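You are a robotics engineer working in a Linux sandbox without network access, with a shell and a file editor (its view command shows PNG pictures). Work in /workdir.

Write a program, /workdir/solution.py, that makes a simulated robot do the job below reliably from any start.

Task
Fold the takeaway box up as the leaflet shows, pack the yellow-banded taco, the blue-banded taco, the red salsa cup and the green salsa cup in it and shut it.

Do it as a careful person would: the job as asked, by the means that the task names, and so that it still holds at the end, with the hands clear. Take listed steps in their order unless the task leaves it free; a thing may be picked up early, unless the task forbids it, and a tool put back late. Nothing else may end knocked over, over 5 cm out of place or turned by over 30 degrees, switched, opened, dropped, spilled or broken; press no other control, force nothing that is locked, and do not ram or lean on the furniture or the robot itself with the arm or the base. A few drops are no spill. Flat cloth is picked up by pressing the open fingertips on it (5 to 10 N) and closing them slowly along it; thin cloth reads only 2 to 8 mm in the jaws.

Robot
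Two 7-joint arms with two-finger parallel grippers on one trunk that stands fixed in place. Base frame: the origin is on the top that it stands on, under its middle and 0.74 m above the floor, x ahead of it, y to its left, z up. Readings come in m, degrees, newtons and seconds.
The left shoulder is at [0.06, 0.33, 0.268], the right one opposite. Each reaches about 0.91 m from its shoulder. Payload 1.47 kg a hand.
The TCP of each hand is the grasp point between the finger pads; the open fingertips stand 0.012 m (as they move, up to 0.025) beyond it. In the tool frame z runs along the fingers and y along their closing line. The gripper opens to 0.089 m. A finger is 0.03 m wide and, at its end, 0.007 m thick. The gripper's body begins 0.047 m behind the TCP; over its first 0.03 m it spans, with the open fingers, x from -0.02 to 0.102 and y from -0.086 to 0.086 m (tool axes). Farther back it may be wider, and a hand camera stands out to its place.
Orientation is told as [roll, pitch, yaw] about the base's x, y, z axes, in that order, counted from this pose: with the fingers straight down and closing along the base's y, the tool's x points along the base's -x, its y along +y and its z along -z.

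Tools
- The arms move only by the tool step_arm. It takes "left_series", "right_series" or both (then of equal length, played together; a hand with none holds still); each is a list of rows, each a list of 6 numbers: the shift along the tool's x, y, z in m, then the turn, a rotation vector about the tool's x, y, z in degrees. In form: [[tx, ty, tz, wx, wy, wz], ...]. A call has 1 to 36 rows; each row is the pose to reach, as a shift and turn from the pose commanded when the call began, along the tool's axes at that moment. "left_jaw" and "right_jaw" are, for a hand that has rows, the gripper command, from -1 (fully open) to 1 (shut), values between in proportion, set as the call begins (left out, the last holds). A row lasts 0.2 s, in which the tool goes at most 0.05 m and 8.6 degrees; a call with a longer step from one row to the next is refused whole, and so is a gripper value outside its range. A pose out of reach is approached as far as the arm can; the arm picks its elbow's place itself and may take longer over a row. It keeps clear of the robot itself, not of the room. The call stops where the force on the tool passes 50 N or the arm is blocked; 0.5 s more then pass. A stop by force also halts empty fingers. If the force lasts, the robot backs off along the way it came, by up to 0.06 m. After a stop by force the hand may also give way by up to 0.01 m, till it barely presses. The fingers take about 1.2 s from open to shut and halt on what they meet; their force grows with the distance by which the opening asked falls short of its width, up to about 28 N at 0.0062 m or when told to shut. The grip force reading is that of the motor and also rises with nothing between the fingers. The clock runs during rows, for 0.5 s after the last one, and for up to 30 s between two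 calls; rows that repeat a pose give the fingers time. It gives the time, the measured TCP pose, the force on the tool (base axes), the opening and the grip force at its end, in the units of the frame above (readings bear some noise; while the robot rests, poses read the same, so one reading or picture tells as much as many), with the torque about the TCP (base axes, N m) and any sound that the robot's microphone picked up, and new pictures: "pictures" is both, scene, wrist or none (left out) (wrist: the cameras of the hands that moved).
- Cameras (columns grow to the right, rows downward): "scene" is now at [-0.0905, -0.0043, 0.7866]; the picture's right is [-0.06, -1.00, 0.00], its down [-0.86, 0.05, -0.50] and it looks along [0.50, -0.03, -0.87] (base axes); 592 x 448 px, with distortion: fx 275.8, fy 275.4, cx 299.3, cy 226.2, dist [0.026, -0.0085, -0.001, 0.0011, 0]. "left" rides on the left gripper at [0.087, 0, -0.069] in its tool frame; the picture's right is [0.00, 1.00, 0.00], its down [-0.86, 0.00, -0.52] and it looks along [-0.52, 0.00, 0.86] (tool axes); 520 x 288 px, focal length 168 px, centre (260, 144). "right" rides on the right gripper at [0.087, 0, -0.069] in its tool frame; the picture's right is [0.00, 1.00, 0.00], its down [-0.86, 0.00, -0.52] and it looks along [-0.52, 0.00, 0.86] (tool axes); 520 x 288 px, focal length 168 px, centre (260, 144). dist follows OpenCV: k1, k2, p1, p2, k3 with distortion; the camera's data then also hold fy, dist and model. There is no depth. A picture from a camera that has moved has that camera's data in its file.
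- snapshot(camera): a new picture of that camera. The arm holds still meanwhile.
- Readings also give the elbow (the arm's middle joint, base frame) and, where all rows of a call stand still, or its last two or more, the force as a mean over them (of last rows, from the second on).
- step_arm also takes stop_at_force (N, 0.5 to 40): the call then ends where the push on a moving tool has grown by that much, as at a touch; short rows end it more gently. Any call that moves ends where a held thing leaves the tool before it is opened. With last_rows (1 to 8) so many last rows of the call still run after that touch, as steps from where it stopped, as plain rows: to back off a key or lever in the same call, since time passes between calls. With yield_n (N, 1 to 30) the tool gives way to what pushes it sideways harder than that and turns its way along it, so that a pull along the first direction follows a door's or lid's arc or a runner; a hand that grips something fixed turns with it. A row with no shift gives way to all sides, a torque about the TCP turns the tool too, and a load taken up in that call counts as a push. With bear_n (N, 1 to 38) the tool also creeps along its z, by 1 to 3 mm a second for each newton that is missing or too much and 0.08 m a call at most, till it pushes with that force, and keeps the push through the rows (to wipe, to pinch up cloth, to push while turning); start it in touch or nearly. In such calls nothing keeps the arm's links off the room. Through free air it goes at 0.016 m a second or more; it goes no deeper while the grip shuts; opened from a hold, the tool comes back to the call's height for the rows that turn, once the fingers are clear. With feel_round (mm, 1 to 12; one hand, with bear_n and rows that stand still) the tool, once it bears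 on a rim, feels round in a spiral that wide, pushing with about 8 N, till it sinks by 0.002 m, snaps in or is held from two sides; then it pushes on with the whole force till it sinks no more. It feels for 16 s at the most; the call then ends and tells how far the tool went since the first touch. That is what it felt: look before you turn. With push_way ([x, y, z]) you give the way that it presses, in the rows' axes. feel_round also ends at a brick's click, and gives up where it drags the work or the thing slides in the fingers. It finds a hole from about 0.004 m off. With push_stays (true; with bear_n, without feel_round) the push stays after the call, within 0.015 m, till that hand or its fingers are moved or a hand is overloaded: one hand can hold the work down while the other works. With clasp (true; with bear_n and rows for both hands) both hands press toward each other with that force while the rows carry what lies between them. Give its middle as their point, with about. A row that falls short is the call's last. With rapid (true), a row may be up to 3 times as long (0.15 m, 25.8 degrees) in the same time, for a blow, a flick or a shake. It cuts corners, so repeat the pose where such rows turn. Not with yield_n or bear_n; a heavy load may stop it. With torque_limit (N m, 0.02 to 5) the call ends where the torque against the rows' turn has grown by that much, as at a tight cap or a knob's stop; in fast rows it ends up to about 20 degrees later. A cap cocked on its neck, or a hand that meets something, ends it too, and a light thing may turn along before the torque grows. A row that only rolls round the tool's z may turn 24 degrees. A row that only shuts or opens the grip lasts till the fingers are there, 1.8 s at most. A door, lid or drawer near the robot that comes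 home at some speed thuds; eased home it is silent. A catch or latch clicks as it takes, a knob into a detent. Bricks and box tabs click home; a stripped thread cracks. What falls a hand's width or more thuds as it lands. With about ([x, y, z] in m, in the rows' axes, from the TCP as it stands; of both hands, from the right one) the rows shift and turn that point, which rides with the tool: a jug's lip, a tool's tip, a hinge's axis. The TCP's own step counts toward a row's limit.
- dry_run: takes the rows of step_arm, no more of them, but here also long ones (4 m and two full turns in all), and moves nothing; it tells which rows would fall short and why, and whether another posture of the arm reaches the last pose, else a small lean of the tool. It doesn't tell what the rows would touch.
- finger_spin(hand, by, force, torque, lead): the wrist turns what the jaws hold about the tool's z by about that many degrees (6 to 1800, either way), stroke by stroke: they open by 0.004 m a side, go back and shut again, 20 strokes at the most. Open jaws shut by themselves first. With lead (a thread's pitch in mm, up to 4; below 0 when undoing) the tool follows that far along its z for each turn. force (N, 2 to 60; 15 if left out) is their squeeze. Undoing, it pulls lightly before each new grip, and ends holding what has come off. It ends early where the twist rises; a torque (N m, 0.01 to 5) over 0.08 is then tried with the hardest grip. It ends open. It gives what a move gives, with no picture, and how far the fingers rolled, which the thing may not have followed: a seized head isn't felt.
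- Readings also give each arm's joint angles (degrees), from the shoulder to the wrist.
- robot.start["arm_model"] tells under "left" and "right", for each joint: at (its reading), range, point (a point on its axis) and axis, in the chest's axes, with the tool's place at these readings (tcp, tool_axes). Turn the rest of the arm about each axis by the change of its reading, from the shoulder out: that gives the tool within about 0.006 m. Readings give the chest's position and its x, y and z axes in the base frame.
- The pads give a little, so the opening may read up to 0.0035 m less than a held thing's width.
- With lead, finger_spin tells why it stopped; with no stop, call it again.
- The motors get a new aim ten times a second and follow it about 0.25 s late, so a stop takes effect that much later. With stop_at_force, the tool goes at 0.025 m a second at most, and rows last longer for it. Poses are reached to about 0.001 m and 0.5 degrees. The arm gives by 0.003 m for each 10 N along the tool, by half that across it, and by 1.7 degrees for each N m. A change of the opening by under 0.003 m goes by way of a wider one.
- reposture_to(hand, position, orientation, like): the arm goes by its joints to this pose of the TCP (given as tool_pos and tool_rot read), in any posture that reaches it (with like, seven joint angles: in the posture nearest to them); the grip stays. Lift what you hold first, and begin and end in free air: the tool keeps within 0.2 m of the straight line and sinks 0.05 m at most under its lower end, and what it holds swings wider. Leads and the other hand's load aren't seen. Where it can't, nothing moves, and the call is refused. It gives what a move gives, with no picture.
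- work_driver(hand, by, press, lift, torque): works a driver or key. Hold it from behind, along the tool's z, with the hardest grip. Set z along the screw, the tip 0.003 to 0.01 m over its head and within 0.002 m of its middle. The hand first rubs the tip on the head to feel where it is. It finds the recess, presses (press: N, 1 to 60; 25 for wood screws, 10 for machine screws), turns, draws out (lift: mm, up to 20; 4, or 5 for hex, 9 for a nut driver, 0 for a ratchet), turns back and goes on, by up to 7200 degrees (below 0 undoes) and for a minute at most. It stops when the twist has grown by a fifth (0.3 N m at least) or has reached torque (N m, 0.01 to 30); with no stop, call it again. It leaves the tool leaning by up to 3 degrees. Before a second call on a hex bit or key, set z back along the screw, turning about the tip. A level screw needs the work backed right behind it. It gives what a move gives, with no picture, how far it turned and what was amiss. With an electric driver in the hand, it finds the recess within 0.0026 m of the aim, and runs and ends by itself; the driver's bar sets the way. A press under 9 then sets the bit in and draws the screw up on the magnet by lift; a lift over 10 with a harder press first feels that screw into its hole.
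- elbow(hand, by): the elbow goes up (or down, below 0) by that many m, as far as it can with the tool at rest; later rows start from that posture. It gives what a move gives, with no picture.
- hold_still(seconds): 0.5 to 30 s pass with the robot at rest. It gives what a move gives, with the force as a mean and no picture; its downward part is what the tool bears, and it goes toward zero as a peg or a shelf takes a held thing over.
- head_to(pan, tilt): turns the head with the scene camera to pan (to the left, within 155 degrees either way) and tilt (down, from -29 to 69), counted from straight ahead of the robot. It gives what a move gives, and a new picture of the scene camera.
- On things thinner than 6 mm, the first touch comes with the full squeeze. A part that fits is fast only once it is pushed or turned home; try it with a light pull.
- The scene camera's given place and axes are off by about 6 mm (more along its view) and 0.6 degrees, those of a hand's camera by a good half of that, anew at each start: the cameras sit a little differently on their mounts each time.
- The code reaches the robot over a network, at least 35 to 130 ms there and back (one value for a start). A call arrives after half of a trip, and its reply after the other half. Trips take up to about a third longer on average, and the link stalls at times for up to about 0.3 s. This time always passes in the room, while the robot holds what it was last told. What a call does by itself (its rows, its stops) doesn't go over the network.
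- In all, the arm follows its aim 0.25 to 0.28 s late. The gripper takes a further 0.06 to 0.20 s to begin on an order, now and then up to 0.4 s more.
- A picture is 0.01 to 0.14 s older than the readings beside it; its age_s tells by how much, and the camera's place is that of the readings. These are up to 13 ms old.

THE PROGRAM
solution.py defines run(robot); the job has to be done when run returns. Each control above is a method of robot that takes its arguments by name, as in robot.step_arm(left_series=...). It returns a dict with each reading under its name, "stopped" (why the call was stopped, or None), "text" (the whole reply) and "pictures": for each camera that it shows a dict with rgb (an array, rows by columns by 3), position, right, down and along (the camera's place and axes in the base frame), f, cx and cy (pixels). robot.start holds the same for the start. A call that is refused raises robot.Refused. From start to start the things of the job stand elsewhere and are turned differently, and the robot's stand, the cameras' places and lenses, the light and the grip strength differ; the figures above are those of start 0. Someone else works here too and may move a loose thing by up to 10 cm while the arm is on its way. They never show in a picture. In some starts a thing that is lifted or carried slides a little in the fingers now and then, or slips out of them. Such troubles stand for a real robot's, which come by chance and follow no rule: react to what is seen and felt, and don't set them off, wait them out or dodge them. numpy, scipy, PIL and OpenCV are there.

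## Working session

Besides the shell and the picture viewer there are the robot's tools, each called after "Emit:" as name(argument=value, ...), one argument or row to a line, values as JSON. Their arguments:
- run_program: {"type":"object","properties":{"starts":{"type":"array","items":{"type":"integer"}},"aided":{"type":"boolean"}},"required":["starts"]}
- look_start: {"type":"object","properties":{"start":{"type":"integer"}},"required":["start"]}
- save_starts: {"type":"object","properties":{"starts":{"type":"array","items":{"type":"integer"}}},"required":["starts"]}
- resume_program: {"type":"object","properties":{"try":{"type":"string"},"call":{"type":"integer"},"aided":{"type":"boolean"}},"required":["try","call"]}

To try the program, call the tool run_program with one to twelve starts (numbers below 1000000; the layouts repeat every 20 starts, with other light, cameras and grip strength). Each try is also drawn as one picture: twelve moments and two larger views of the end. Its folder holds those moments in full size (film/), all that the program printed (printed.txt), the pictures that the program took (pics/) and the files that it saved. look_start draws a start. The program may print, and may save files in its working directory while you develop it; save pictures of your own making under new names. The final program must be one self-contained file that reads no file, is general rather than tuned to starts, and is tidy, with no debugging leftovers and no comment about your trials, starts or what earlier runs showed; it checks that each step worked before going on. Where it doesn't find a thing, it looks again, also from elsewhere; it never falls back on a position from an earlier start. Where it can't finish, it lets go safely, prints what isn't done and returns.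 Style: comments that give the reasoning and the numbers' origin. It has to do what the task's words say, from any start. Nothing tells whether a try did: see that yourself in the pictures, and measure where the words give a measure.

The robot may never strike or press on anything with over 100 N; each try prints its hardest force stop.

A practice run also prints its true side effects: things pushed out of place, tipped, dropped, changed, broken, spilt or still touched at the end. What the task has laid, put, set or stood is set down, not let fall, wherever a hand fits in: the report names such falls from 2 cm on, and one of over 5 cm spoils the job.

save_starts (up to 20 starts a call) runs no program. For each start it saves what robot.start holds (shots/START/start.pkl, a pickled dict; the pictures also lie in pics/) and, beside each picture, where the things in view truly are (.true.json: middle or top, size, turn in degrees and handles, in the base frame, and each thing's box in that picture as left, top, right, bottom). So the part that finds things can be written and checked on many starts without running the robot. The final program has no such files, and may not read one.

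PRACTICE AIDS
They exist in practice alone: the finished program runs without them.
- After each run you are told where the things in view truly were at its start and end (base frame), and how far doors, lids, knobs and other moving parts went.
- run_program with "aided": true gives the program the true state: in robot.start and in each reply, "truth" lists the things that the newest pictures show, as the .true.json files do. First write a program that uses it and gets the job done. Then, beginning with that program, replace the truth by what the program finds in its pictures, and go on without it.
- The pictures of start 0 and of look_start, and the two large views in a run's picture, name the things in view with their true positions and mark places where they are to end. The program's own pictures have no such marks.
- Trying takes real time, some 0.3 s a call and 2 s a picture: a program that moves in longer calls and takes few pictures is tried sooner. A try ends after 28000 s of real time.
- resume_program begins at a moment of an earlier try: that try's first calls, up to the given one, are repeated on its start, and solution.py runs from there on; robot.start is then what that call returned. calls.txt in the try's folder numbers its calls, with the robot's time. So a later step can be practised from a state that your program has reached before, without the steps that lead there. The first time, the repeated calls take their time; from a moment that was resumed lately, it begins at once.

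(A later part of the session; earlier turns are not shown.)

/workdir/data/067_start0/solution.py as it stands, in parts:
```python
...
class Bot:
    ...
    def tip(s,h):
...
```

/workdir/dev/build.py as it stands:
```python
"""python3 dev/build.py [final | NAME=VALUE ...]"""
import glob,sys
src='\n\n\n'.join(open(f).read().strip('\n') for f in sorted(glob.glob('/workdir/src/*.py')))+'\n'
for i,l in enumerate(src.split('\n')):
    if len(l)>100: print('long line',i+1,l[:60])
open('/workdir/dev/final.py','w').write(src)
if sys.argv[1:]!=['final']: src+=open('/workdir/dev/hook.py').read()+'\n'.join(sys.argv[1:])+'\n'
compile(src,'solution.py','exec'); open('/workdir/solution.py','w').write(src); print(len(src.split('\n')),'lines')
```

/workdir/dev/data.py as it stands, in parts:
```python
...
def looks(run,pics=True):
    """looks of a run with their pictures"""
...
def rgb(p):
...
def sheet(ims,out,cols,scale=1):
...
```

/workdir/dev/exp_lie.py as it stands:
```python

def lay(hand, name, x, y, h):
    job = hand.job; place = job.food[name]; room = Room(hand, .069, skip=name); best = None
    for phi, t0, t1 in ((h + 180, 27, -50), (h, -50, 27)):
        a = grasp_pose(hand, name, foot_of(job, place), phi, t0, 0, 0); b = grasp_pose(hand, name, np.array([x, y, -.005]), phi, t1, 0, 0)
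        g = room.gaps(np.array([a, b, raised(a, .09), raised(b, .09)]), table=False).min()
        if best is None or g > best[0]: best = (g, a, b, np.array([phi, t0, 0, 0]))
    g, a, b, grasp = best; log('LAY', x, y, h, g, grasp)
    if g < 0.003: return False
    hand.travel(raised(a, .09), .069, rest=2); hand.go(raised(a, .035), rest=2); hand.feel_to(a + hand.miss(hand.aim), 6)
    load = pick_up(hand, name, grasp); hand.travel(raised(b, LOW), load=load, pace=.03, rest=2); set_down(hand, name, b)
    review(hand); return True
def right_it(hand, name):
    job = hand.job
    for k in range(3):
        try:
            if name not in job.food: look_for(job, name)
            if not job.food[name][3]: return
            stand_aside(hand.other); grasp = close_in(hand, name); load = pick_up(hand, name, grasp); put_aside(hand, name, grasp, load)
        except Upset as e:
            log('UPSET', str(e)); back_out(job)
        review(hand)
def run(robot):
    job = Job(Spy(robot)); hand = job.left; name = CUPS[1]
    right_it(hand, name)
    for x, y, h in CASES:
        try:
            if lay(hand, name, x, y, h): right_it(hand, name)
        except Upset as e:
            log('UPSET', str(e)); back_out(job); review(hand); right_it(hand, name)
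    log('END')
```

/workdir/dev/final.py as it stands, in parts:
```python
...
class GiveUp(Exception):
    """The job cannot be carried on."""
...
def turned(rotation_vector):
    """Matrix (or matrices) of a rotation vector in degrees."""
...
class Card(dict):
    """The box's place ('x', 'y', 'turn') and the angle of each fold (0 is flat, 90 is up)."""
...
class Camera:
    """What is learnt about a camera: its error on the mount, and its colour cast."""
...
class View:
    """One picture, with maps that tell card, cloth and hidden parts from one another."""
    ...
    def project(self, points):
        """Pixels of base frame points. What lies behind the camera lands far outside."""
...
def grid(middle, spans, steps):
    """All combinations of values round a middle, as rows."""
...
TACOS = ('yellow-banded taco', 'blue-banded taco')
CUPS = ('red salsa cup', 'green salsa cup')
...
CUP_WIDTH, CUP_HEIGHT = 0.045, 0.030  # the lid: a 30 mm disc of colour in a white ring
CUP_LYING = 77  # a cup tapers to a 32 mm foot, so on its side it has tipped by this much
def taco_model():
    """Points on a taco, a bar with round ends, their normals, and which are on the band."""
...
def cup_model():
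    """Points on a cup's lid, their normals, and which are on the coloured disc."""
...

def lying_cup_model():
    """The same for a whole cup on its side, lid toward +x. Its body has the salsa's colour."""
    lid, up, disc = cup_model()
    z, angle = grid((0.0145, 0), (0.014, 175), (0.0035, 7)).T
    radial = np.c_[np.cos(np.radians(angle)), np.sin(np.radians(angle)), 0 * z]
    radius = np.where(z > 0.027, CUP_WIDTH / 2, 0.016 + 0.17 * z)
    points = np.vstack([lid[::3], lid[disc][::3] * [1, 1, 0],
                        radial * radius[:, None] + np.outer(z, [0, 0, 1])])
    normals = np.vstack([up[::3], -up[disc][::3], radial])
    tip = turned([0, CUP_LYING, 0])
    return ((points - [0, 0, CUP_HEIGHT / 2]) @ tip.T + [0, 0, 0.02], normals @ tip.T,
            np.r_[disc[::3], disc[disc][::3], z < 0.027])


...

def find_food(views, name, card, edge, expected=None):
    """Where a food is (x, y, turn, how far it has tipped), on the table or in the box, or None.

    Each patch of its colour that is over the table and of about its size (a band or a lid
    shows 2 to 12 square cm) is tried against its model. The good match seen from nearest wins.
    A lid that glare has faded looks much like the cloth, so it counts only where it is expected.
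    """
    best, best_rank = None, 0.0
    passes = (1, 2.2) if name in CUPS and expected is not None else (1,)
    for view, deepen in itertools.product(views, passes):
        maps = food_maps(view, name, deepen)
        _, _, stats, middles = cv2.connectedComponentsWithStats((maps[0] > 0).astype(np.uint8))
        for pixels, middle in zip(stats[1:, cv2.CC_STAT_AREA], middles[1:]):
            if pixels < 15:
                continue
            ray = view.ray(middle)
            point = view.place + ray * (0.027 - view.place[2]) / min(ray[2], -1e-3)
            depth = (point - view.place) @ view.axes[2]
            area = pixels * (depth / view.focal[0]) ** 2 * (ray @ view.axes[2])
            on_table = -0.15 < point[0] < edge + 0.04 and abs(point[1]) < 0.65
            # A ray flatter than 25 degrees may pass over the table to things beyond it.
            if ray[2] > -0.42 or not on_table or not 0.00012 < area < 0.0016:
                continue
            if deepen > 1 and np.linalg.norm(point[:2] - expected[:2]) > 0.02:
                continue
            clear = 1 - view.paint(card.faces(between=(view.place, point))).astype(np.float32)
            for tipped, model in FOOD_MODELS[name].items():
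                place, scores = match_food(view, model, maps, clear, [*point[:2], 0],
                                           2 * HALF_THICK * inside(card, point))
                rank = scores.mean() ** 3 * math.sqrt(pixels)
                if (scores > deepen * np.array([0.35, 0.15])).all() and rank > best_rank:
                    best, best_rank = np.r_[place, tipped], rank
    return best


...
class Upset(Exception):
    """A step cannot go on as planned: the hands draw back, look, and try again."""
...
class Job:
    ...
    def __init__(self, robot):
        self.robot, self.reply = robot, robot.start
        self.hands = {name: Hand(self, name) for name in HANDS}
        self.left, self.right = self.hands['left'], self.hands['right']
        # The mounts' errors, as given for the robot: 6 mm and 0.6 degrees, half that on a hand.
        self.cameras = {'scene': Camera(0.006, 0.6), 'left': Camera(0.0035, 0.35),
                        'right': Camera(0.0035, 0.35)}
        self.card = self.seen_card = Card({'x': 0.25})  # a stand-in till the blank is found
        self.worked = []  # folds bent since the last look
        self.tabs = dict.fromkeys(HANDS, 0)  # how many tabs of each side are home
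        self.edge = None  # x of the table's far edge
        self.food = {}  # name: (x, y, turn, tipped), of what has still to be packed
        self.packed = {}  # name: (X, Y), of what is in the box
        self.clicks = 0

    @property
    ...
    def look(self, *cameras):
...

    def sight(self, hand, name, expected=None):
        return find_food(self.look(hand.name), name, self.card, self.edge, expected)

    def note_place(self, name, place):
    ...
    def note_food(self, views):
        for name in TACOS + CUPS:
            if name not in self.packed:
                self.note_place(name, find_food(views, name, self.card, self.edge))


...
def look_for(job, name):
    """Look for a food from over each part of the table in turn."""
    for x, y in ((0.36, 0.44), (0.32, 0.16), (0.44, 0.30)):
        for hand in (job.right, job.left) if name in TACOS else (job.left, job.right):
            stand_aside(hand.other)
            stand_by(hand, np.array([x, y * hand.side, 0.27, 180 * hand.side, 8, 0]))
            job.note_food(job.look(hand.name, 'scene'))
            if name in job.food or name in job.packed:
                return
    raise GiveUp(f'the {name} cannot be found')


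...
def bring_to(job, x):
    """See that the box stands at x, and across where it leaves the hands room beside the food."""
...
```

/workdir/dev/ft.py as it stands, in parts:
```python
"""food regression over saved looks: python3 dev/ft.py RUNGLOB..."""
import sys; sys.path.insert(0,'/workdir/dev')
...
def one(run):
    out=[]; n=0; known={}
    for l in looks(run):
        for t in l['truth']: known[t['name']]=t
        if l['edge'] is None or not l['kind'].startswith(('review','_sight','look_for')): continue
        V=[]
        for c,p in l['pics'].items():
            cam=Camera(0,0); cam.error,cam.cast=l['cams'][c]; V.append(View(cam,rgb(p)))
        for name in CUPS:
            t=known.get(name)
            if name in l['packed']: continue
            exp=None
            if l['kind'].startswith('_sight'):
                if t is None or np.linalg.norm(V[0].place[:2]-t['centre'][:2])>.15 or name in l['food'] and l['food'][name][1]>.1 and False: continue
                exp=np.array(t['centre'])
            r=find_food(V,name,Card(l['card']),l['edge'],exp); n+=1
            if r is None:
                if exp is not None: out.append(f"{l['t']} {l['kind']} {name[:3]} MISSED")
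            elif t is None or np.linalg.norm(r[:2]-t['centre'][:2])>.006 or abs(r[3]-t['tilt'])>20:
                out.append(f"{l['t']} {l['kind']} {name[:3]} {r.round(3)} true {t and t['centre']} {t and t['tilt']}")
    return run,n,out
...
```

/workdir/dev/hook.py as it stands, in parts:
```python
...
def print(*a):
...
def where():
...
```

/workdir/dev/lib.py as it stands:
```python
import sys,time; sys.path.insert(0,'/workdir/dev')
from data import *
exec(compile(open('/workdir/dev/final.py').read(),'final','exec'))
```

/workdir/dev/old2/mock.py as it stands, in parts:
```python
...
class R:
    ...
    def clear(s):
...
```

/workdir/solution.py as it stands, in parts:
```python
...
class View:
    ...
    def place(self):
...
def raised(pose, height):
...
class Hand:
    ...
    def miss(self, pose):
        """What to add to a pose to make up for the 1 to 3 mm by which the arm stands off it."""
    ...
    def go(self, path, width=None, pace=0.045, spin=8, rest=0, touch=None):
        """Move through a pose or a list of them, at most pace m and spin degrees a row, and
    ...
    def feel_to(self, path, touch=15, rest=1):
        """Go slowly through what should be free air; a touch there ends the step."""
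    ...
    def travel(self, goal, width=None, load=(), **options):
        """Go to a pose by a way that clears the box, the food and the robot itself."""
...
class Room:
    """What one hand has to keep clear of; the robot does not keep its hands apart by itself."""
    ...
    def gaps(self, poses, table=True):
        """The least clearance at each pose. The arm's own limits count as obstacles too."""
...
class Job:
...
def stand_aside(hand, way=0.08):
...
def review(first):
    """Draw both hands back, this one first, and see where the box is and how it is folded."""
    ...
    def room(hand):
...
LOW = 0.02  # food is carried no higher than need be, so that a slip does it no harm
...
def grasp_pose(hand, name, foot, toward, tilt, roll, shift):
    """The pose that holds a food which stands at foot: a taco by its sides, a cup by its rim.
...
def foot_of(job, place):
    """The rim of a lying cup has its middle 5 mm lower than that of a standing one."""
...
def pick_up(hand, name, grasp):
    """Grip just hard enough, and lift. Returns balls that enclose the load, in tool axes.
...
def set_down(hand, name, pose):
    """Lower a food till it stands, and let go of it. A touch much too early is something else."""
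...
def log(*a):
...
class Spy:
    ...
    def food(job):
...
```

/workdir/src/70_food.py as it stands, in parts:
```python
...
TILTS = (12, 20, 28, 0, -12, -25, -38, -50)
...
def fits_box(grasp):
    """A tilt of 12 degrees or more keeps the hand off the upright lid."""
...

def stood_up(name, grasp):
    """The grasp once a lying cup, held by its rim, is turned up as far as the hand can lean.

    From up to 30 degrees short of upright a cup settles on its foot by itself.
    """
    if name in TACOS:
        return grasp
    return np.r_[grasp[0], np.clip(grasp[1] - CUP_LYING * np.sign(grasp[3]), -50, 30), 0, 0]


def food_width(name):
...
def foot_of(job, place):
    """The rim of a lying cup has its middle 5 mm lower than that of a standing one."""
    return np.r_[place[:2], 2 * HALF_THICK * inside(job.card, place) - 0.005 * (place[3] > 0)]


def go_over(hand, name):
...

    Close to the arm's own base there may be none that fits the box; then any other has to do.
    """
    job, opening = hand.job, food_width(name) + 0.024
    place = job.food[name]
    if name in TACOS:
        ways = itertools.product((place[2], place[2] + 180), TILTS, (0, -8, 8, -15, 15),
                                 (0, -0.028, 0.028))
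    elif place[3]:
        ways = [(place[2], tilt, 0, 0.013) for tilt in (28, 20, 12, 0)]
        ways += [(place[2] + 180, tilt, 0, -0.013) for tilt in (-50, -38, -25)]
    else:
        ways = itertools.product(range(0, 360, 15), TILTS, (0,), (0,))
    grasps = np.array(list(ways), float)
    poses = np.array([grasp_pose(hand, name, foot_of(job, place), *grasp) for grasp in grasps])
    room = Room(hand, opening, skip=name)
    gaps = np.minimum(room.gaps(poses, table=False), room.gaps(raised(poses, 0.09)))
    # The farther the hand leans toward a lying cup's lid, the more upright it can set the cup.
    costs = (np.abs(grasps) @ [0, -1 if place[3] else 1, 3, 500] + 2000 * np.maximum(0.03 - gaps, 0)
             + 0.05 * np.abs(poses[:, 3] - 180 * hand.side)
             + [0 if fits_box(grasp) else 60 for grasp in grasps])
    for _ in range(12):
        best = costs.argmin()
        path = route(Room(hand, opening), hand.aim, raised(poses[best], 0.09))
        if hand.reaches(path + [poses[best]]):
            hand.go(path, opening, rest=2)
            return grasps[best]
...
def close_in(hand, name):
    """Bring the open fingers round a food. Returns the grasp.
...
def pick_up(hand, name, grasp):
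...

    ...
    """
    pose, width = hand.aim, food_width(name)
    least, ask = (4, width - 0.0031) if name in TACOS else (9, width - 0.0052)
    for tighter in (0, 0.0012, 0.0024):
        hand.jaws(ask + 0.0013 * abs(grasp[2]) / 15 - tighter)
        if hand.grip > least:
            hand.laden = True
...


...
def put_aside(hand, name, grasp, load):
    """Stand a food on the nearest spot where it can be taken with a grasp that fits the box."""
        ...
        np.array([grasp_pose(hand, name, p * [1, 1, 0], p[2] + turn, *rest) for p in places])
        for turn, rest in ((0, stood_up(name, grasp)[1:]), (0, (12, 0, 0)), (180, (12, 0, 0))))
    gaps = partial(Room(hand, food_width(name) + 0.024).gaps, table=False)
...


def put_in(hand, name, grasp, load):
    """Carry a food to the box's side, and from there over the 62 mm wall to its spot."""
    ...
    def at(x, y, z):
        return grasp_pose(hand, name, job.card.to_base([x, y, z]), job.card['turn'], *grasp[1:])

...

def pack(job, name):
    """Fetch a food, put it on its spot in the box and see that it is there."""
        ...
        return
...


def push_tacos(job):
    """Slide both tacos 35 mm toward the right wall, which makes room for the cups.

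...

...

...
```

Emit:
resume_program(
  try="082_start5",
  call=460,
  aided=true,
)

```text
start 5: the program ran to its end; ended at 943 s after 3 calls; force stops 0; side effects: none; picture: runs/084_start5/film.png
truly, at the start (base frame, m): takeaway box middle [0.25, 0.051, 0.002], turned 86.0 degrees; yellow-banded taco middle [0.077, -0.144, 0.014], turned 110.0 degrees; takeaway box inside top [0.246, 0.051, 0.003], turned 86.0 degrees; blue-banded taco middle [0.208, -0.247, 0.014], turned -72.0 degrees; red salsa cup middle [0.276, 0.365, 0.015], turned 160.0 degrees; green salsa cup middle [0.314, 0.476, 0.015], turned 38.0 degrees; takeaway box left front ear middle [0.333, -0.079, 0.002], turned to -0.0 degrees (shut 90.0, open 0.0); takeaway box front wall middle [0.343, 0.044, 0.002], turned to 0.0 degrees (shut 90.0, open 0.0); takeaway box left outer wall middle [0.241, -0.076, 0.002], turned to 0.0 degrees (shut 90.0, open 0.0); takeaway box right inner wall middle [0.264, 0.242, 0.002], turned to 0.0 degrees (shut 90.0, open 0.0); takeaway box right front ear middle [0.351, 0.167, 0.002], turned to -0.0 degrees (shut 90.0, open 0.0); takeaway box left wall top middle [0.238, -0.108, 0.002], turned to 0.0 degrees (shut 90.0, open 0.0); takeaway box right wall top middle [0.262, 0.21, 0.002], turned to 0.0 degrees (shut 90.0, open 0.0); takeaway box left inner wall middle [0.236, -0.14, 0.002], turned to 0.0 degrees (shut 90.0, open 0.0); takeaway box right outer wall middle [0.26, 0.178, 0.002], turned to 0.0 degrees (shut 90.0, open 0.0); takeaway box left back ear middle [0.15, -0.065, 0.002], turned to 0.0 degrees (shut 90.0, open 0.0)
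truly, at the end (base frame, m): takeaway box middle [0.341, 0.001, 0.002], turned 90.0 degrees; yellow-banded taco middle [0.34, -0.041, 0.017], turned 0.0 degrees; takeaway box inside top [0.337, 0.001, 0.003], turned 90.0 degrees; blue-banded taco middle [0.334, -0.118, 0.014], turned -180.0 degrees; red salsa cup middle [0.315, 0.046, 0.018], turned 158.0 degrees; green salsa cup middle [0.308, 0.229, 0.015], turned 13.0 degrees; takeaway box left wall top middle [0.341, -0.094, 0.06], turned to 85.5 degrees (shut 90.0, open 0.0); takeaway box left lid wing middle [0.27, -0.107, 0.123], turned to 1.1 degrees (shut 90.0, open 0.0); takeaway box right wall top middle [0.341, 0.096, 0.06], turned to 87.7 degrees (shut 90.0, open 0.0); takeaway box right lid wing middle [0.269, 0.11, 0.123], turned to 0.0 degrees (shut 90.0, open 0.0); takeaway box left outer wall middle [0.341, -0.097, 0.031], turned to 89.5 degrees (shut 90.0, open 0.0); takeaway box left inner wall middle [0.341, -0.09, 0.032], turned to 93.7 degrees (shut 90.0, open 0.0); takeaway box right outer wall middle [0.341, 0.1, 0.031], turned to 89.5 degrees (shut 90.0, open 0.0); takeaway box right inner wall middle [0.341, 0.093, 0.031], turned to 91.6 degrees (shut 90.0, open 0.0); takeaway box tuck flap middle [0.264, 0.001, 0.209], turned to -0.0 degrees (shut 90.0, open 0.0); takeaway box lid middle [0.269, 0.001, 0.122], turned to 0.6 degrees (shut 90.0, open 0.0)
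truly, parts that move: takeaway box left front ear turns from 90 (shut) to 0 (open) degrees: -0 at the start, -0 to -0 on the way, -0 at the end; takeaway box front wall turns from 90 (shut) to 0 (open) degrees: 0 at the start, 0 to 0 on the way, 0 at the end; takeaway box left outer wall turns from 90 (shut) to 0 (open) degrees: 0 at the start, 0 to 89.5 on the way, 89.5 at the end; takeaway box right inner wall turns from 90 (shut) to 0 (open) degrees: 0 at the start, 0 to 91.6 on the way, 91.6 at the end; takeaway box right front ear turns from 90 (shut) to 0 (open) degrees: -0 at the start, -0 to -0 on the way, -0 at the end; takeaway box left wall top turns from 90 (shut) to 0 (open) degrees: 0 at the start, 0 to 85.5 on the way, 85.5 at the end; takeaway box right wall top turns from 90 (shut) to 0 (open) degrees: 0 at the start, 0 to 87.7 on the way, 87.7 at the end; takeaway box left inner wall turns from 90 (shut) to 0 (open) degrees: 0 at the start, 0 to 93.7 on the way, 93.7 at the end
```

```bash
cd /workdir; grep -vE 'stand_by|joints|close_in|go_over' runs/084_start5/log.txt | sed -E 's/front=.*//; s/yelIN.*gre/gre/' | cut -c1-170
```

```text
RESTORE /workdir/runs/082_start5/state.pkl 28.6806 pack the green salsa cup
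REVIEW t942.2 at[0.341,0.002,-0] err[-0.4,0.7,-0.2] fit0.97 
FOOD gre[2,0]
LAY 0.32 0.18 0 -0.0493 [180,27,0,0]
LAY 0.32 0.18 90 -0.0122 [270,27,0,0]
LAY 0.32 0.18 -90 -0.0035 [-90,-50,0,0]
LAY 0.3 0.26 45 0.0011 [225,27,0,0]
LAY 0.33 0.22 135 -0.0268 [135,-50,0,0]
LAY 0.3 0.3 -135 -0.0164 [45,27,0,0]
LAY 0.33 0.35 -45 -0.0483 [135,27,0,0]
LAY 0.32 0.18 180 -0.0085 [180,-50,0,0]
END
```

```bash
cd /workdir; python3 - <<'E'
s=open('dev/exp_lie.py').read()
a=s.index('def lay('); b=s.index('def right_it')
s=s[:a]+'''def lay(hand, name, x, y, h):
    job = hand.job; place = job.food[name]; room = Room(hand, .069, skip=name); stand_aside(hand.other)
    def best(P):
        P = np.array(P); g = np.minimum(room.gaps(P, table=False), room.gaps(raised(P, .09))); i = np.argmax(np.minimum(g, .03) - 1e-5 * np.abs(P[:, 3] - 180)); return i, P[i], g[i]
    def take(a, grasp):
        hand.travel(raised(a, .09), .069, rest=2); hand.go(raised(a, .035), rest=2); hand.feel_to(a + hand.miss(hand.aim), 6)
        return pick_up(hand, name, grasp)
    phis = np.arange(0, 360, 15)
    i, a, g = best([grasp_pose(hand, name, foot_of(job, place), p, 27, 0, 0) for p in phis])
    k, b, g2 = best([grasp_pose(hand, name, np.array([.33, .30, -.005]), p, -50, 0, 0) for p in phis]); log('LAY', x, y, h, g, g2, phis[i], phis[k])
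    load = take(a, np.array([phis[i], 27, 0, 0])); hand.travel(raised(b, LOW), load=load, pace=.03, rest=2); set_down(hand, name, b)
    review(hand); place = job.food[name]
    if not place[3]: return False
    stand_aside(hand.other); room = Room(hand, .069, skip=name)
    G = [(place[2] + t, 0, 0, s) for t, s in ((0, .013), (180, -.013))]
    A = [grasp_pose(hand, name, foot_of(job, place), *g) for g in G]; B = [grasp_pose(hand, name, np.array([x, y, -.005]), g[0] - place[2] + h, *g[1:]) for g in G]
    i = np.argmax(np.minimum(room.gaps(np.array(A), table=False), room.gaps(np.array(B), table=False)))
    load = take(A[i], np.array(G[i])); hand.travel(raised(B[i], LOW), load=load, pace=.03, rest=2); set_down(hand, name, B[i])
    review(hand); return True
'''+s[b:]
open('dev/exp_lie.py','w').write(s)
E
python3 dev/build.py "STATE='082_start5'" "CASES=[(.32,.18,180),(.32,.18,0),(.32,.18,90),(.32,.18,-90),(.27,.24,135),(.30,.30,-135),(.33,.35,-45)]"; cat dev/exp_lie.py >> solution.py
```

```text
2119 lines
```

Emit:
resume_program(
  try="082_start5",
  call=460,
  aided=true,
)

```text
start 5: the program crashed; ended at 1230 s after 122 calls; force stops 0; side effects: none; picture: runs/085_start5/film.png
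truly, at the start (base frame, m): takeaway box middle [0.25, 0.051, 0.002], turned 86.0 degrees; yellow-banded taco middle [0.077, -0.144, 0.014], turned 110.0 degrees; takeaway box inside top [0.246, 0.051, 0.003], turned 86.0 degrees; blue-banded taco middle [0.208, -0.247, 0.014], turned -72.0 degrees; red salsa cup middle [0.276, 0.365, 0.015], turned 160.0 degrees; green salsa cup middle [0.314, 0.476, 0.015], turned 38.0 degrees; takeaway box left front ear middle [0.333, -0.079, 0.002], turned to -0.0 degrees (shut 90.0, open 0.0); takeaway box front wall middle [0.343, 0.044, 0.002], turned to 0.0 degrees (shut 90.0, open 0.0); takeaway box left outer wall middle [0.241, -0.076, 0.002], turned to 0.0 degrees (shut 90.0, open 0.0); takeaway box right inner wall middle [0.264, 0.242, 0.002], turned to 0.0 degrees (shut 90.0, open 0.0); takeaway box right front ear middle [0.351, 0.167, 0.002], turned to -0.0 degrees (shut 90.0, open 0.0); takeaway box left wall top middle [0.238, -0.108, 0.002], turned to 0.0 degrees (shut 90.0, open 0.0); takeaway box right wall top middle [0.262, 0.21, 0.002], turned to 0.0 degrees (shut 90.0, open 0.0); takeaway box left inner wall middle [0.236, -0.14, 0.002], turned to 0.0 degrees (shut 90.0, open 0.0); takeaway box right outer wall middle [0.26, 0.178, 0.002], turned to 0.0 degrees (shut 90.0, open 0.0); takeaway box left back ear middle [0.15, -0.065, 0.002], turned to 0.0 degrees (shut 90.0, open 0.0)
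truly, at the end (base frame, m): takeaway box middle [0.341, 0.001, 0.002], turned 90.0 degrees; yellow-banded taco middle [0.34, -0.041, 0.017], turned 0.0 degrees; takeaway box inside top [0.337, 0.001, 0.003], turned 90.0 degrees; blue-banded taco middle [0.334, -0.118, 0.014], turned -180.0 degrees; red salsa cup middle [0.315, 0.046, 0.018], turned 158.0 degrees; green salsa cup middle [0.332, 0.296, 0.015], turned 69.0 degrees; takeaway box left lid wing middle [0.27, -0.107, 0.123], turned to 1.1 degrees (shut 90.0, open 0.0); takeaway box left wall top middle [0.341, -0.094, 0.06], turned to 85.5 degrees (shut 90.0, open 0.0); takeaway box right wall top middle [0.341, 0.096, 0.06], turned to 87.7 degrees (shut 90.0, open 0.0); takeaway box right lid wing middle [0.269, 0.11, 0.123], turned to 0.0 degrees (shut 90.0, open 0.0); takeaway box left outer wall middle [0.341, -0.097, 0.031], turned to 89.5 degrees (shut 90.0, open 0.0); takeaway box right outer wall middle [0.341, 0.1, 0.031], turned to 89.5 degrees (shut 90.0, open 0.0); takeaway box left inner wall middle [0.341, -0.09, 0.032], turned to 93.7 degrees (shut 90.0, open 0.0); takeaway box right inner wall middle [0.341, 0.093, 0.031], turned to 91.6 degrees (shut 90.0, open 0.0); takeaway box tuck flap middle [0.264, 0.001, 0.209], turned to -0.0 degrees (shut 90.0, open 0.0); takeaway box lid middle [0.269, 0.001, 0.122], turned to 0.6 degrees (shut 90.0, open 0.0)
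truly, parts that move: takeaway box left front ear turns from 90 (shut) to 0 (open) degrees: -0 at the start, -0 to 89.6 on the way, 89.6 at the end; takeaway box front wall turns from 90 (shut) to 0 (open) degrees: 0 at the start, 0 to 90.5 on the way, 90.5 at the end; takeaway box left outer wall turns from 90 (shut) to 0 (open) degrees: 0 at the start, 0 to 89.5 on the way, 89.5 at the end; takeaway box right inner wall turns from 90 (shut) to 0 (open) degrees: 0 at the start, 0 to 91.6 on the way, 91.6 at the end; takeaway box right front ear turns from 90 (shut) to 0 (open) degrees: -0 at the start, -0 to -0 on the way, -0 at the end; takeaway box left wall top turns from 90 (shut) to 0 (open) degrees: 0 at the start, 0 to 85.5 on the way, 85.5 at the end; takeaway box right wall top turns from 90 (shut) to 0 (open) degrees: 0 at the start, 0 to 87.7 on the way, 87.7 at the end; takeaway box left inner wall turns from 90 (shut) to 0 (open) degrees: 0 at the start, 0 to 93.7 on the way, 93.7 at the end
Traceback (most recent call last):
  File "solution.py", line 2154, in run
    if lay(hand, name, x, y, h): right_it(hand, name)
       ~~~^^^^^^^^^^^^^^^^^^^^^
  File "solution.py", line 2131, in lay
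    review(hand); place = job.food[name]
                          ~~~~~~~~^^^^^^
KeyError: 'green salsa cup'
```

```bash
cd /workdir; grep -vE 'stand_by|joints|close_in|go_over|REVIEW|take:|lay:|set_down:[78]' runs/085_start5/log.txt | sed -E 's/front=.*//; s/yelIN.*gre/gre/' | cut -c1-150
```

```text
RESTORE /workdir/runs/082_start5/state.pkl 28.6806 pack the green salsa cup
FOOD gre[2,0]
LAY 0.32 0.18 180 0.0525 0.0575 0 285
  pick_up:10J t955 L[-37,228,18] e[0,0,2] F[0,0,0] w45.1 g16 
  pick_up:13 t957 L[-38,228,37] e[0,0,0] F[0,0,0] w45.1 g16 
  set_down:4F t964 L[-10,289,32] e[1,0,1] F[-1,0,0] w45.1 g16 
   !! step_arm ["stopped in row 2 (left hand): the force on the tool changed by as much as was asked; the commanded pose now lies on the row's line, a
  set_down:5 t965 L[-11,290,16] e[0,0,0] F[0,0,0] w45.1 g16 
FOOD gre[3,-1]LYING96t77
  pick_up:10J t993 L[-9,297,10] e[0,1,-1] F[0,0,0] w45.2 g14 
  pick_up:13 t995 L[-8,296,31] e[0,0,0] F[0,0,0] w45.2 g13 
  set_down:4F t1008 L[-33,177,27] e[0,0,0] F[0,0,0] w45.2 g14 
  set_down:5 t1009 L[-34,178,11] e[-1,1,0] F[-1,0,-1] w45.2 g14 
FOOD gre[3,1]LYING-175t77
GRASP gre [0.322,0.182,-175.0,77.0] [-175.0,0.0,0.0,0.013]
SIGHT gre [-1.0,0.0,-174.0,77.0,77.0]
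SIGHT gre [-18.0,-1.0,0.0,0.0,77.0]
GRASP gre [0.301,0.18,0.0,0.0] [30.0,20.0,0.0,0.0]
SIGHT gre [1.0,1.0,186.0,77.0,77.0]
GRASP gre [0.32,0.182,186.0,77.0] [186.0,0.0,0.0,0.013]
SIGHT gre [-1.0,0.0,-173.0,77.0,77.0]
SIGHT gre [-18.0,-1.0,0.0,0.0,77.0]
UPSET the green salsa cup does not stay in one place
  back_out:10 t1068 L[-35,178,122] e[0,0,0] F[0,1,1] w68.9 g0 
FOOD gre[2,1]LYING-174t77
GRASP gre [0.321,0.182,-174.0,77.0] [-174.0,0.0,0.0,0.013]
SIGHT gre [-1.0,0.0,-174.0,77.0,77.0]
SIGHT gre [-18.0,-1.0,0.0,0.0,77.0]
GRASP gre [0.301,0.18,0.0,0.0] [30.0,20.0,0.0,0.0]
SIGHT gre [2.0,1.0,-175.0,77.0,77.0]
GRASP gre [0.321,0.182,-175.0,77.0] [-175.0,0.0,0.0,0.013]
SIGHT gre [-1.0,0.0,-172.0,77.0,77.0]
SIGHT gre [-18.0,-1.0,0.0,0.0,77.0]
UPSET the green salsa cup does not stay in one place
  back_out:10 t1123 L[-36,177,119] e[0,0,0] F[0,0,0] w68.7 g0 
FOOD gre[3,1]LYING-175t77
GRASP gre [0.322,0.182,-175.0,77.0] [-175.0,0.0,0.0,0.013]
SIGHT gre [-1.0,0.0,-172.0,77.0,77.0]
SIGHT gre [-18.0,-1.0,0.0,0.0,77.0]
GRASP gre [0.301,0.18,0.0,0.0] [30.0,20.0,0.0,0.0]
SIGHT gre [1.0,1.0,-175.0,77.0,77.0]
GRASP gre [0.32,0.182,-175.0,77.0] [-175.0,0.0,0.0,0.013]
SIGHT gre [-1.0,0.0,-174.0,77.0,77.0]
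SIGHT gre [-18.0,-1.0,0.0,0.0,77.0]
UPSET the green salsa cup does not stay in one place
  back_out:10 t1178 L[-35,175,120] e[1,-1,0] F[-1,-1,1] w68.9 g0 
FOOD gre[3,1]LYING-175t77
LAY 0.32 0.18 0 0.0313 0.0575 30 285
  pick_up:10J t1202 L[-25,179,13] e[-1,0,1] F[0,0,0] w47.3 g22 
  pick_up:13 t1204 L[-25,179,33] e[0,0,1] F[0,0,0] w47.3 g22 
  set_down:4F t1213 L[-10,290,32] e[0,0,0] F[0,1,0] w47.3 g22 
   !! step_arm ["stopped in row 2 (left hand): the force on the tool changed by as much as was asked; the commanded pose now lies on the row's line, a
  set_down:5 t1214 L[-10,290,19] e[0,0,0] F[0,0,-1] w47.3 g17 
FOOD gre?
```

```bash
cd /workdir; cat > /tmp/c.py <<'E'
import sys; sys.path.insert(0,'/workdir/dev')
from lib import *
import lib
m0=lib.match_food
def m(view,model,maps,clear,place,h):
    p,s=m0(view,model,maps,clear,place,h)
    if s.min()>.1: print('    ',view.name,model[1],p.round(3),s.round(2))
    return p,s
lib.match_food=m
L=[l for l in looks('085_start5') if 1020<l['t']<1055 or l['t']>1215]
ims=[]
for l in L:
    V=[]
    t=[t for t in l['truth'] if t['name'].startswith('green')][0]
    for n,p in l['pics'].items():
        cam=Camera(0,0); cam.error,cam.cast=l['cams'][n]; v=View(cam,rgb(p)); v.name=n; V.append(v)
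        c=np.array(t['centre']); px=v.project(c)
        if (px>0).all() and (px<v.size).all():
            r=max(12,int(.05*v.focal[0]/np.linalg.norm(c-v.place)))
            im=cv2.getRectSubPix(v.picture['rgb'],(2*r,2*r),tuple(map(float,px))); im=cv2.resize(im,(200,200),interpolation=cv2.INTER_CUBIC)
            cv2.putText(im,f"{l['t']:.0f}{n[0]} {2*r}",(2,14),0,.5,(255,255,0),1); ims.append(im)
    r=find_food(V,CUPS[1],Card(l['card']),l['edge'],c if 'sight' in l['kind'] else None); print(l['t'],r,t['tilt'])
sheet(ims,'/tmp/o.png',7)
E
python3 /tmp/c.py
```

```text
     scene 0 [0.301 0.178 0.   ] [0.2  0.19]
     left 180 [   0.322    0.182 -175.   ] [0.87 0.98]
1025.6 [   0.32157778    0.18189058 -175.           77.        ] 77
     left 0 [0.3   0.179 0.   ] [0.2 0.3]
     left 180 [   0.318    0.181 -174.   ] [0.45 0.76]
     left 0 [0.299 0.179 0.   ] [0.55 0.27]
     left 180 [ 0.295  0.182 26.   ] [0.4 1. ]
     left 0 [0.332 0.184 0.   ] [0.24 0.14]
     left 180 [   0.319    0.182 -173.   ] [0.71 0.76]
1038.9 [   0.31809215    0.18133421 -174.           77.        ] 77
     left 0 [0.301 0.18  0.   ] [0.7  0.73]
     left 180 [  0.316   0.177 -83.   ] [0.19 0.98]
     left 180 [  0.319   0.177 -86.   ] [0.19 0.91]
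     left 0 [0.301 0.18  0.   ] [0.85 0.72]
     left 180 [ 0.294  0.181 35.   ] [0.42 1.  ]
     left 0 [0.346 0.18  0.   ] [0.33 0.24]
     left 180 [  0.319   0.177 -85.   ] [0.31 0.91]
1041.6 [0.30107302 0.17970951 0.         0.        ] 77
     left 180 [3.20e-01 1.82e-01 1.86e+02] [0.68 1.  ]
1052.2 [3.20046835e-01 1.81881991e-01 1.86000000e+02 7.70000000e+01] 77
1229.3 None 180
```

View /tmp/o.png

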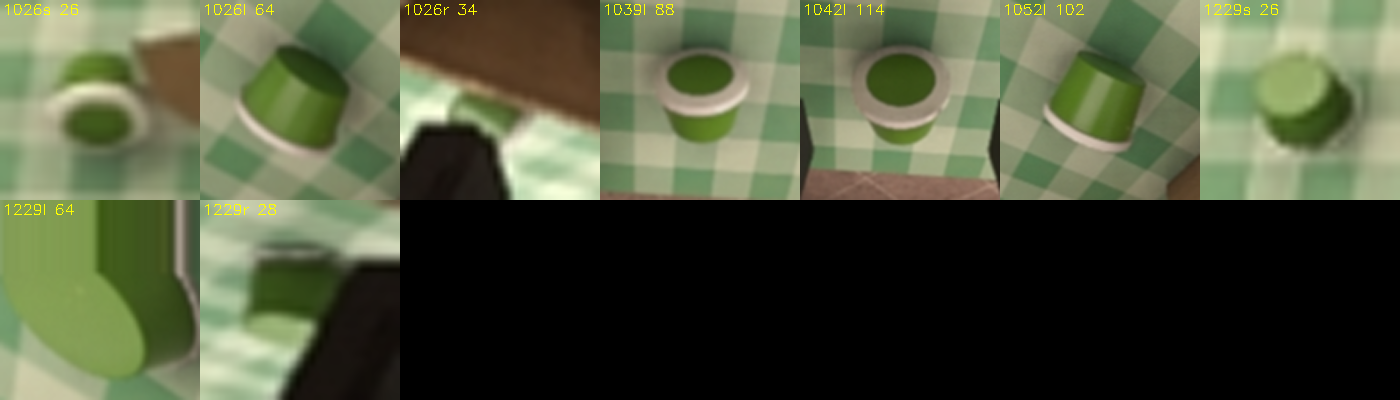

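```bash
cd /workdir; python3 - <<'E'
import sys; sys.path.insert(0,'dev'); from sub import sub
sub('20', '''    radial = np.c_[np.cos(np.radians(angle)), np.sin(np.radians(angle)), 0 * z]
    radius = np.where(z > 0.027, CUP_WIDTH / 2, 0.016 + 0.17 * z)
    points = np.vstack([lid[::3], lid[disc][::3] * [1, 1, 0],
                        radial * radius[:, None] + np.outer(z, [0, 0, 1])])
    normals = np.vstack([up[::3], -up[disc][::3], radial])
''', '''    cos, sin = np.cos(np.radians(angle)), np.sin(np.radians(angle))
    radius = np.where(z > 0.027, CUP_WIDTH / 2, 0.016 + 0.17 * z)
    droop = (CUP_WIDTH / 2 - radius) / (z - 0.027)  # the rim hides what is close under it
    points = np.vstack([lid[::3], lid[disc][::3] * [1, 1, 0], np.c_[radius * cos, radius * sin, z]])
    normals = np.vstack([up[::3], -up[disc][::3],
                         np.c_[cos, sin, droop] / np.hypot(1, droop)[:, None]])
''')
sub('20', '''# For each food and each angle by which it may have tipped: its model, and how far to turn that.
FOOD_MODELS = {**dict.fromkeys(TACOS, {0: (taco_model(), 90)}),
               **dict.fromkeys(CUPS, {0: (cup_model(), 0), CUP_LYING: (lying_cup_model(), 180)})}
''', '''# For each food and each angle by which it may have tipped: its model, and how far that has to be
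# shifted from a patch of colour and turned.
FOOD_MODELS = {**dict.fromkeys(TACOS, {0: (taco_model(), 0.012, 90)}),
               **dict.fromkeys(CUPS, {0: (cup_model(), 0.012, 0),
                                      CUP_LYING: (lying_cup_model(), 0.018, 180)})}
''')
sub('20', '''    (points, normals, coloured), span = model
    for shift, turn in zip((0.012, 0.003, 0.001), np.minimum(span, [180, 12, 3])):
        places = grid(place, (shift, shift, turn), (shift / 2, shift / 2, min(turn / 3, 15) or 1))
''', '''    (points, normals, coloured), most_shift, most_turn = model
    for shift, turn in zip((most_shift, 0.003, 0.001), np.minimum(most_turn, [180, 12, 3])):
        step = min(shift / 2, 0.006)
        places = grid(place, (shift, shift, turn), (step, step, min(turn / 3, 15) or 1))
''')
E
python3 dev/build.py; sed -i 's/model\[1\]/model[2]/' /tmp/c.py; python3 /tmp/c.py
```

```text
2122 lines
     scene 180 [   0.319    0.181 -171.   ] [0.48 0.35]
     scene 0 [0.301 0.178 0.   ] [0.2  0.19]
     scene 180 [3.19e-01 1.81e-01 1.89e+02] [0.48 0.35]
     left 180 [   0.322    0.182 -174.   ] [0.84 0.98]
1025.6 [   0.32157778    0.18189058 -174.           77.        ] 77
     left 0 [0.3   0.179 0.   ] [0.2 0.3]
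     left 180 [   0.318    0.181 -174.   ] [0.75 0.76]
     left 180 [   0.318    0.181 -171.   ] [0.79 0.73]
     left 0 [0.299 0.179 0.   ] [0.55 0.27]
     left 180 [   0.318    0.181 -173.   ] [0.94 0.76]
     left 0 [0.332 0.184 0.   ] [0.24 0.14]
     left 180 [   0.319    0.181 -174.   ] [0.93 0.77]
1038.9 [   0.31838761    0.18122343 -173.           77.        ] 77
     left 0 [0.301 0.18  0.   ] [0.7  0.73]
     left 180 [   0.318    0.182 -173.   ] [0.88 0.8 ]
     left 180 [   0.318    0.182 -173.   ] [0.88 0.81]
     left 0 [0.301 0.18  0.   ] [0.85 0.72]
     left 180 [   0.318    0.182 -173.   ] [0.97 0.81]
     left 0 [0.346 0.18  0.   ] [0.33 0.24]
     left 180 [   0.318    0.182 -173.   ] [0.97 0.82]
1041.6 [   0.31807302    0.18170951 -173.           77.        ] 77
     left 180 [3.20e-01 1.82e-01 1.86e+02] [0.68 1.  ]
1052.2 [3.20046835e-01 1.81881991e-01 1.86000000e+02 7.70000000e+01] 77
1229.3 None 180
```

```bash
cd /workdir; cat > /tmp/ft2.py <<'E'
import sys; sys.path.insert(0,'/workdir/dev')
from lib import *
import lib, ft
from multiprocessing import Pool
S=[]; m0=lib.match_food
def m(view,model,maps,clear,place,h):
    p,s=m0(view,model,maps,clear,place,h)
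    if model[2]==180 and s[1]>.15: S.append((round(s[0],2),round(s[1],2),*p[:2].round(2)))
    return p,s
lib.match_food=m
def one(run):
    S.clear(); r=ft.one(run); return r,sorted(S)[::-1][:4]
for (run,n,out),s in Pool(2).imap(one,[r for g in sys.argv[1:] for r in sorted(glob.glob(f'/workdir/runs/{g}*'))]):
    print(run.split('/')[-1],n,[o for o in out if 'MISSED' not in o][:2],np.array(s).tolist(),flush=True)
E
time python3 /tmp/ft2.py 082
```

```text
082_start1 41 [] [[0.69, 0.7, 0.32, 0.42], [0.55, 0.7, 0.32, 0.42], [0.5, 0.58, 0.3, 0.05], [0.47, 0.74, 0.3, 0.05]]
082_start10 39 [] [[0.69, 0.55, 0.3, 0.04], [0.66, 0.83, 0.23, 0.42], [0.65, 0.57, 0.17, 0.28], [0.62, 0.73, 0.22, 0.4]]
082_start11 41 [] [[0.82, 0.58, 0.19, 0.22], [0.7, 0.9, 0.2, 0.22], [0.69, 0.9, 0.2, 0.22], [0.69, 0.61, 0.11, 0.2]]
082_start12 35 [] [[0.79, 0.57, 0.32, 0.29], [0.7, 0.64, 0.32, 0.29], [0.66, 0.69, 0.25, 0.35], [0.54, 0.48, 0.25, 0.37]]
082_start14 39 [] [[0.76, 0.59, 0.26, 0.39], [0.64, 0.68, 0.26, 0.39], [0.46, 0.99, 0.27, 0.39], [0.4, 0.71, 0.25, 0.4]]
082_start15 39 [] [[0.68, 0.73, 0.03, 0.24], [0.68, 0.62, 0.23, 0.25], [0.68, 0.6, 0.23, 0.26], [0.64, 0.89, 0.03, 0.24]]
082_start16 39 [] [[0.82, 0.51, 0.32, 0.37], [0.71, 0.6, 0.32, 0.37], [0.54, 0.53, 0.2, 0.44], [0.51, 0.64, 0.19, 0.44]]
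082_start3 35 [] [[0.76, 0.45, 0.34, 0.38], [0.63, 0.53, 0.34, 0.38], [0.62, 0.86, 0.34, 0.04], [0.6, 0.73, 0.16, 0.37]]
082_start4 38 [] [[0.77, 0.48, 0.3, 0.41], [0.68, 0.59, 0.29, 0.41], [0.47, 0.76, 0.34, 0.04], [0.47, 0.75, 0.34, 0.04]]
082_start5 47 [] [[0.86, 0.65, 0.31, 0.49], [0.83, 0.99, 0.31, 0.19], [0.76, 0.61, 0.26, 0.37], [0.75, 0.95, 0.31, 0.19]]
082_start6 8 [] [[0.29, 0.72, 0.27, 0.19], [0.27, 0.76, 0.27, 0.19], [0.26, 0.77, 0.27, 0.19], [0.26, 0.76, 0.27, 0.19]]
082_start9 39 [] [[0.8, 0.64, 0.22, 0.41], [0.73, 0.76, 0.31, 0.34], [0.71, 0.88, 0.33, 0.34], [0.71, 0.75, 0.22, 0.41]]
real	1m44.114s
user	2m46.541s
sys	0m19.450s
```

```bash
cd /workdir; python3 - <<'E'
import sys,re; sys.path.insert(0,'dev'); from sub import sub
sub('20', '''def lying_cup_model():
    """The same for a whole cup on its side, lid toward +x. Its body has the salsa's colour."""
''', '''def tipped_cup_model(tipped):
    """The same for a whole cup that has tipped toward +x. Its body has the salsa's colour."""
''')
sub('20', '''    tip = turned([0, CUP_LYING, 0])
    return ((points - [0, 0, CUP_HEIGHT / 2]) @ tip.T + [0, 0, 0.02], normals @ tip.T,
            np.r_[disc[::3], disc[disc][::3], z < 0.027])
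''', '''    tip = turned([0, tipped, 0])
    points = (points - [0, 0, CUP_HEIGHT / 2]) @ tip.T
    return (points - [0, 0, points[:, 2].min()], normals @ tip.T,
            np.r_[disc[::3], disc[disc][::3], z < 0.027])
''')
sub('20', '''                                      CUP_LYING: (lying_cup_model(), 0.018, 180)})}
''', '''                                      CUP_LYING: (tipped_cup_model(CUP_LYING), 0.018, 180),
                                      180: (tipped_cup_model(180), 0.012, 0)})}
''')
sub('20', '''def find_food(views, name, card, edge, expected=None):''', '''def find_food(views, name, card, edge, any_way_up, expected=None):''')
sub('20', '''    passes = (1, 2.2) if name in CUPS and expected is not None else (1,)
''', '''    passes = (1, 2.2) if name in CUPS and expected is not None else (1,)
    models = [item for item in FOOD_MODELS[name].items() if any_way_up or not item[0]]
''')
sub('20', '''in FOOD_MODELS[name].items():
                place''', '''in models:
                place''')
sub('50', '''        self.clicks = 0
''', '''        self.mislaid = set()  # food that has slipped or gone missing, and so may have tipped over
        self.clicks = 0
''')
sub('50', '''    def sight(self, hand, name, expected=None):
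        return find_food(self.look(hand.name), name, self.card, self.edge, expected)
''', '''    def find(self, views, name, expected=None):
        return find_food(views, name, self.card, self.edge, name in self.mislaid, expected)

    def sight(self, hand, name, expected=None):
        return self.find(self.look(hand.name), name, expected)
''')
sub('50', '''find_food(views, name, self.card, self.edge))''', '''self.find(views, name))''')
sub('50', '''    raise GiveUp(f'the {name} cannot be found')''', '''    raise Upset(f'the {name} cannot be found')''')
sub('70', '''def stood_up(name, grasp):
    """The grasp once a lying cup, held by its rim, is turned up as far as the hand can lean.

    From up to 30 degrees short of upright a cup settles on its foot by itself.
    """
    if name in TACOS:
        return grasp
    return np.r_[grasp[0], np.clip(grasp[1] - CUP_LYING * np.sign(grasp[3]), -50, 30), 0, 0]

''', '''def turned_up(grasp):
    """The grasp once a fallen cup has been turned back by one step, or as far as the hand can lean.

    From 30 degrees short of that it settles by itself: on its foot if it lay on its side, and on
    its side if it stood on its lid.
    """
    return [grasp[0], np.clip(grasp[1] - math.copysign(CUP_LYING, grasp[3]), -50, 30), 0, 0]

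''')
sub('70', '''    """The rim of a lying cup has its middle 5 mm lower than that of a standing one."""''', '''    """A fallen cup is taken 5 mm lower than a standing one."""''')
sub('70', '''    elif place[3]:
        ways = [(place[2], tilt, 0, 0.013) for tilt in (28, 20, 12, 0)]
        ways += [(place[2] + 180, tilt, 0, -0.013) for tilt in (-50, -38, -25)]
    else:
        ways = itertools.product(range(0, 360, 15), TILTS, (0,), (0,))
''', '''    elif place[3] == CUP_LYING:  # its rim is 13 mm from its middle
        ways = [(place[2], tilt, 0, 0.013) for tilt in (28, 20, 12, 0)]
        ways += [(place[2] + 180, tilt, 0, -0.013) for tilt in (-50, -38, -25)]
    else:
        ways = itertools.product(range(0, 360, 15), (28, 20) if place[3] else TILTS, (0,), (0,))
''')
sub('70', '''    # The farther the hand leans toward a lying cup's lid, the more upright it can set the cup.
''', '''    # The farther the hand leans in taking a fallen cup, the farther it can turn it.
''')
sub('70', '''    pose, width = hand.aim, food_width(name)
    least, ask = (4, width - 0.0031) if name in TACOS else (9, width - 0.0052)
''', '''    pose, width = hand.aim, food_width(name)
    least, ask = (4, width - 0.0031) if name in TACOS else (9, width - 0.0052)
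    if hand.job.food[name][3] == 180:
        ask -= 0.007  # on its lid, a cup can be held only by its narrower body
''')
sub('70', '''stood_up(name, grasp)[1:]''', '''grasp[1:]''')
s=open('src/70_food.py').read(); a=s.index('def pack(job'); b=s.index('def push_tacos')
s=s[:a]+'''def move_food(hand, name):
    """Take a food and put it in the box, or else aside. Returns whether it went in."""
    grasp = close_in(hand, name)
    taken_at, fallen = hand.aim, hand.job.food[name][3] > 0
    load = pick_up(hand, name, grasp)
    try:
        if fits_box(grasp) and not fallen:
            put_in(hand, name, grasp, load)
            return True
        put_aside(hand, name, turned_up(grasp) if fallen else grasp, load)
        return False
    except Upset:
        if hand.laden and hand.grip > 2:
            hand.travel(raised(taken_at, LOW), load=load, pace=0.03, rest=2)
            set_down(hand, name, taken_at)
        elif hand.laden:
            hand.laden = False
            hand.go(raised(hand.aim, 0.06))  # what has slipped out may lie right beside it
        raise


def pack(job, name):
    """Fetch a food, put it on its spot in the box and see that it is there."""
    if not job.packed:
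        # All of the floor has to be on the table, as far as the robot's own body allows.
        bring_to(job, min(job.card['x'], max(job.edge - 0.065, 0.315)))
    try:
        if name not in job.food:
            look_for(job, name)
        if name not in job.packed:
            hand = job.left if job.food[name][1] > job.card['y'] else job.right
            stand_aside(hand.other)
            for _ in range(3):
                if move_food(hand, name):
                    break
            review(hand)
    except Upset:
        job.mislaid.add(name)
        raise


'''+s[b:]
open('src/70_food.py','w').write(s)
s=open('dev/exp_lie.py').read()
s=s.replace("grasp = close_in(hand, name); load = pick_up(hand, name, grasp); put_aside(hand, name, grasp, load)","move_food(hand, name)")
s=s.replace("name = CUPS[1]\n","name = CUPS[1]; job.mislaid.add(name)\n")
s=s.replace("""    if not place[3]: return False
""","""    if not place[3]: return False
    if h is None:
        a = grasp_pose(hand, name, foot_of(job, place), place[2] + 180, 25, 0, -.005); b = grasp_pose(hand, name, np.array([x, y, -.003]), place[2] + 180, -50, 0, 0)
        load = take(a, np.array([0, 0, 0, 0])); hand.travel(raised(b, LOW), load=load, pace=.03, rest=2); set_down(hand, name, b); review(hand); return True
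""")
open('dev/exp_lie.py','w').write(s)
s=open('dev/ft.py').read().replace("l['edge'],exp)","l['edge'],ANY,exp)").replace("def one(","ANY=int(os.environ.get('ANY',0))\ndef one(")
open('dev/ft.py','w').write(s)
E
python3 dev/build.py; sed -i "s/l\['edge'\],c if/l['edge'],True,c if/" /tmp/c.py; python3 /tmp/c.py | tail -12; ANY=1 python3 dev/ft.py 085 082_start5 082_start9 082_start11
```

```text
2141 lines
     left 0 [0.323 0.183 0.   ] [0.18 1.  ]
     left 0 [0.301 0.18  0.   ] [0.85 0.72]
     left 180 [   0.319    0.182 -173.   ] [0.97 0.78]
     left 0 [0.293 0.164 0.   ] [0.13 0.16]
     left 0 [0.346 0.18  0.   ] [0.33 0.24]
     left 180 [   0.319    0.182 -172.   ] [0.97 0.78]
     left 0 [0.323 0.183 0.   ] [0.31 1.  ]
1041.6 [   0.31907302    0.18170951 -173.           77.        ] 77
     left 180 [3.20e-01 1.81e-01 1.86e+02] [0.7 1. ]
1052.2 [3.19546835e-01 1.81381991e-01 1.86000000e+02 7.70000000e+01] 77
     left 0 [0.332 0.297 0.   ] [0.82 0.78]
1229.3 [  0.33179371   0.29652992   0.         180.        ] 180
085_start5 22 0
082_start5 47 0
082_start9 39 0
082_start11 41 0
```

```bash
cd /workdir; python3 dev/build.py "STATE='082_start5'" "CASES=[(.32,.18,180),(.32,.18,0),(.32,.18,90),(.32,.18,-90),(.33,.28,None),(.27,.24,135),(.30,.30,-135),(.33,.35,-45)]"; cat dev/exp_lie.py >> solution.py
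```

```text
2142 lines
```

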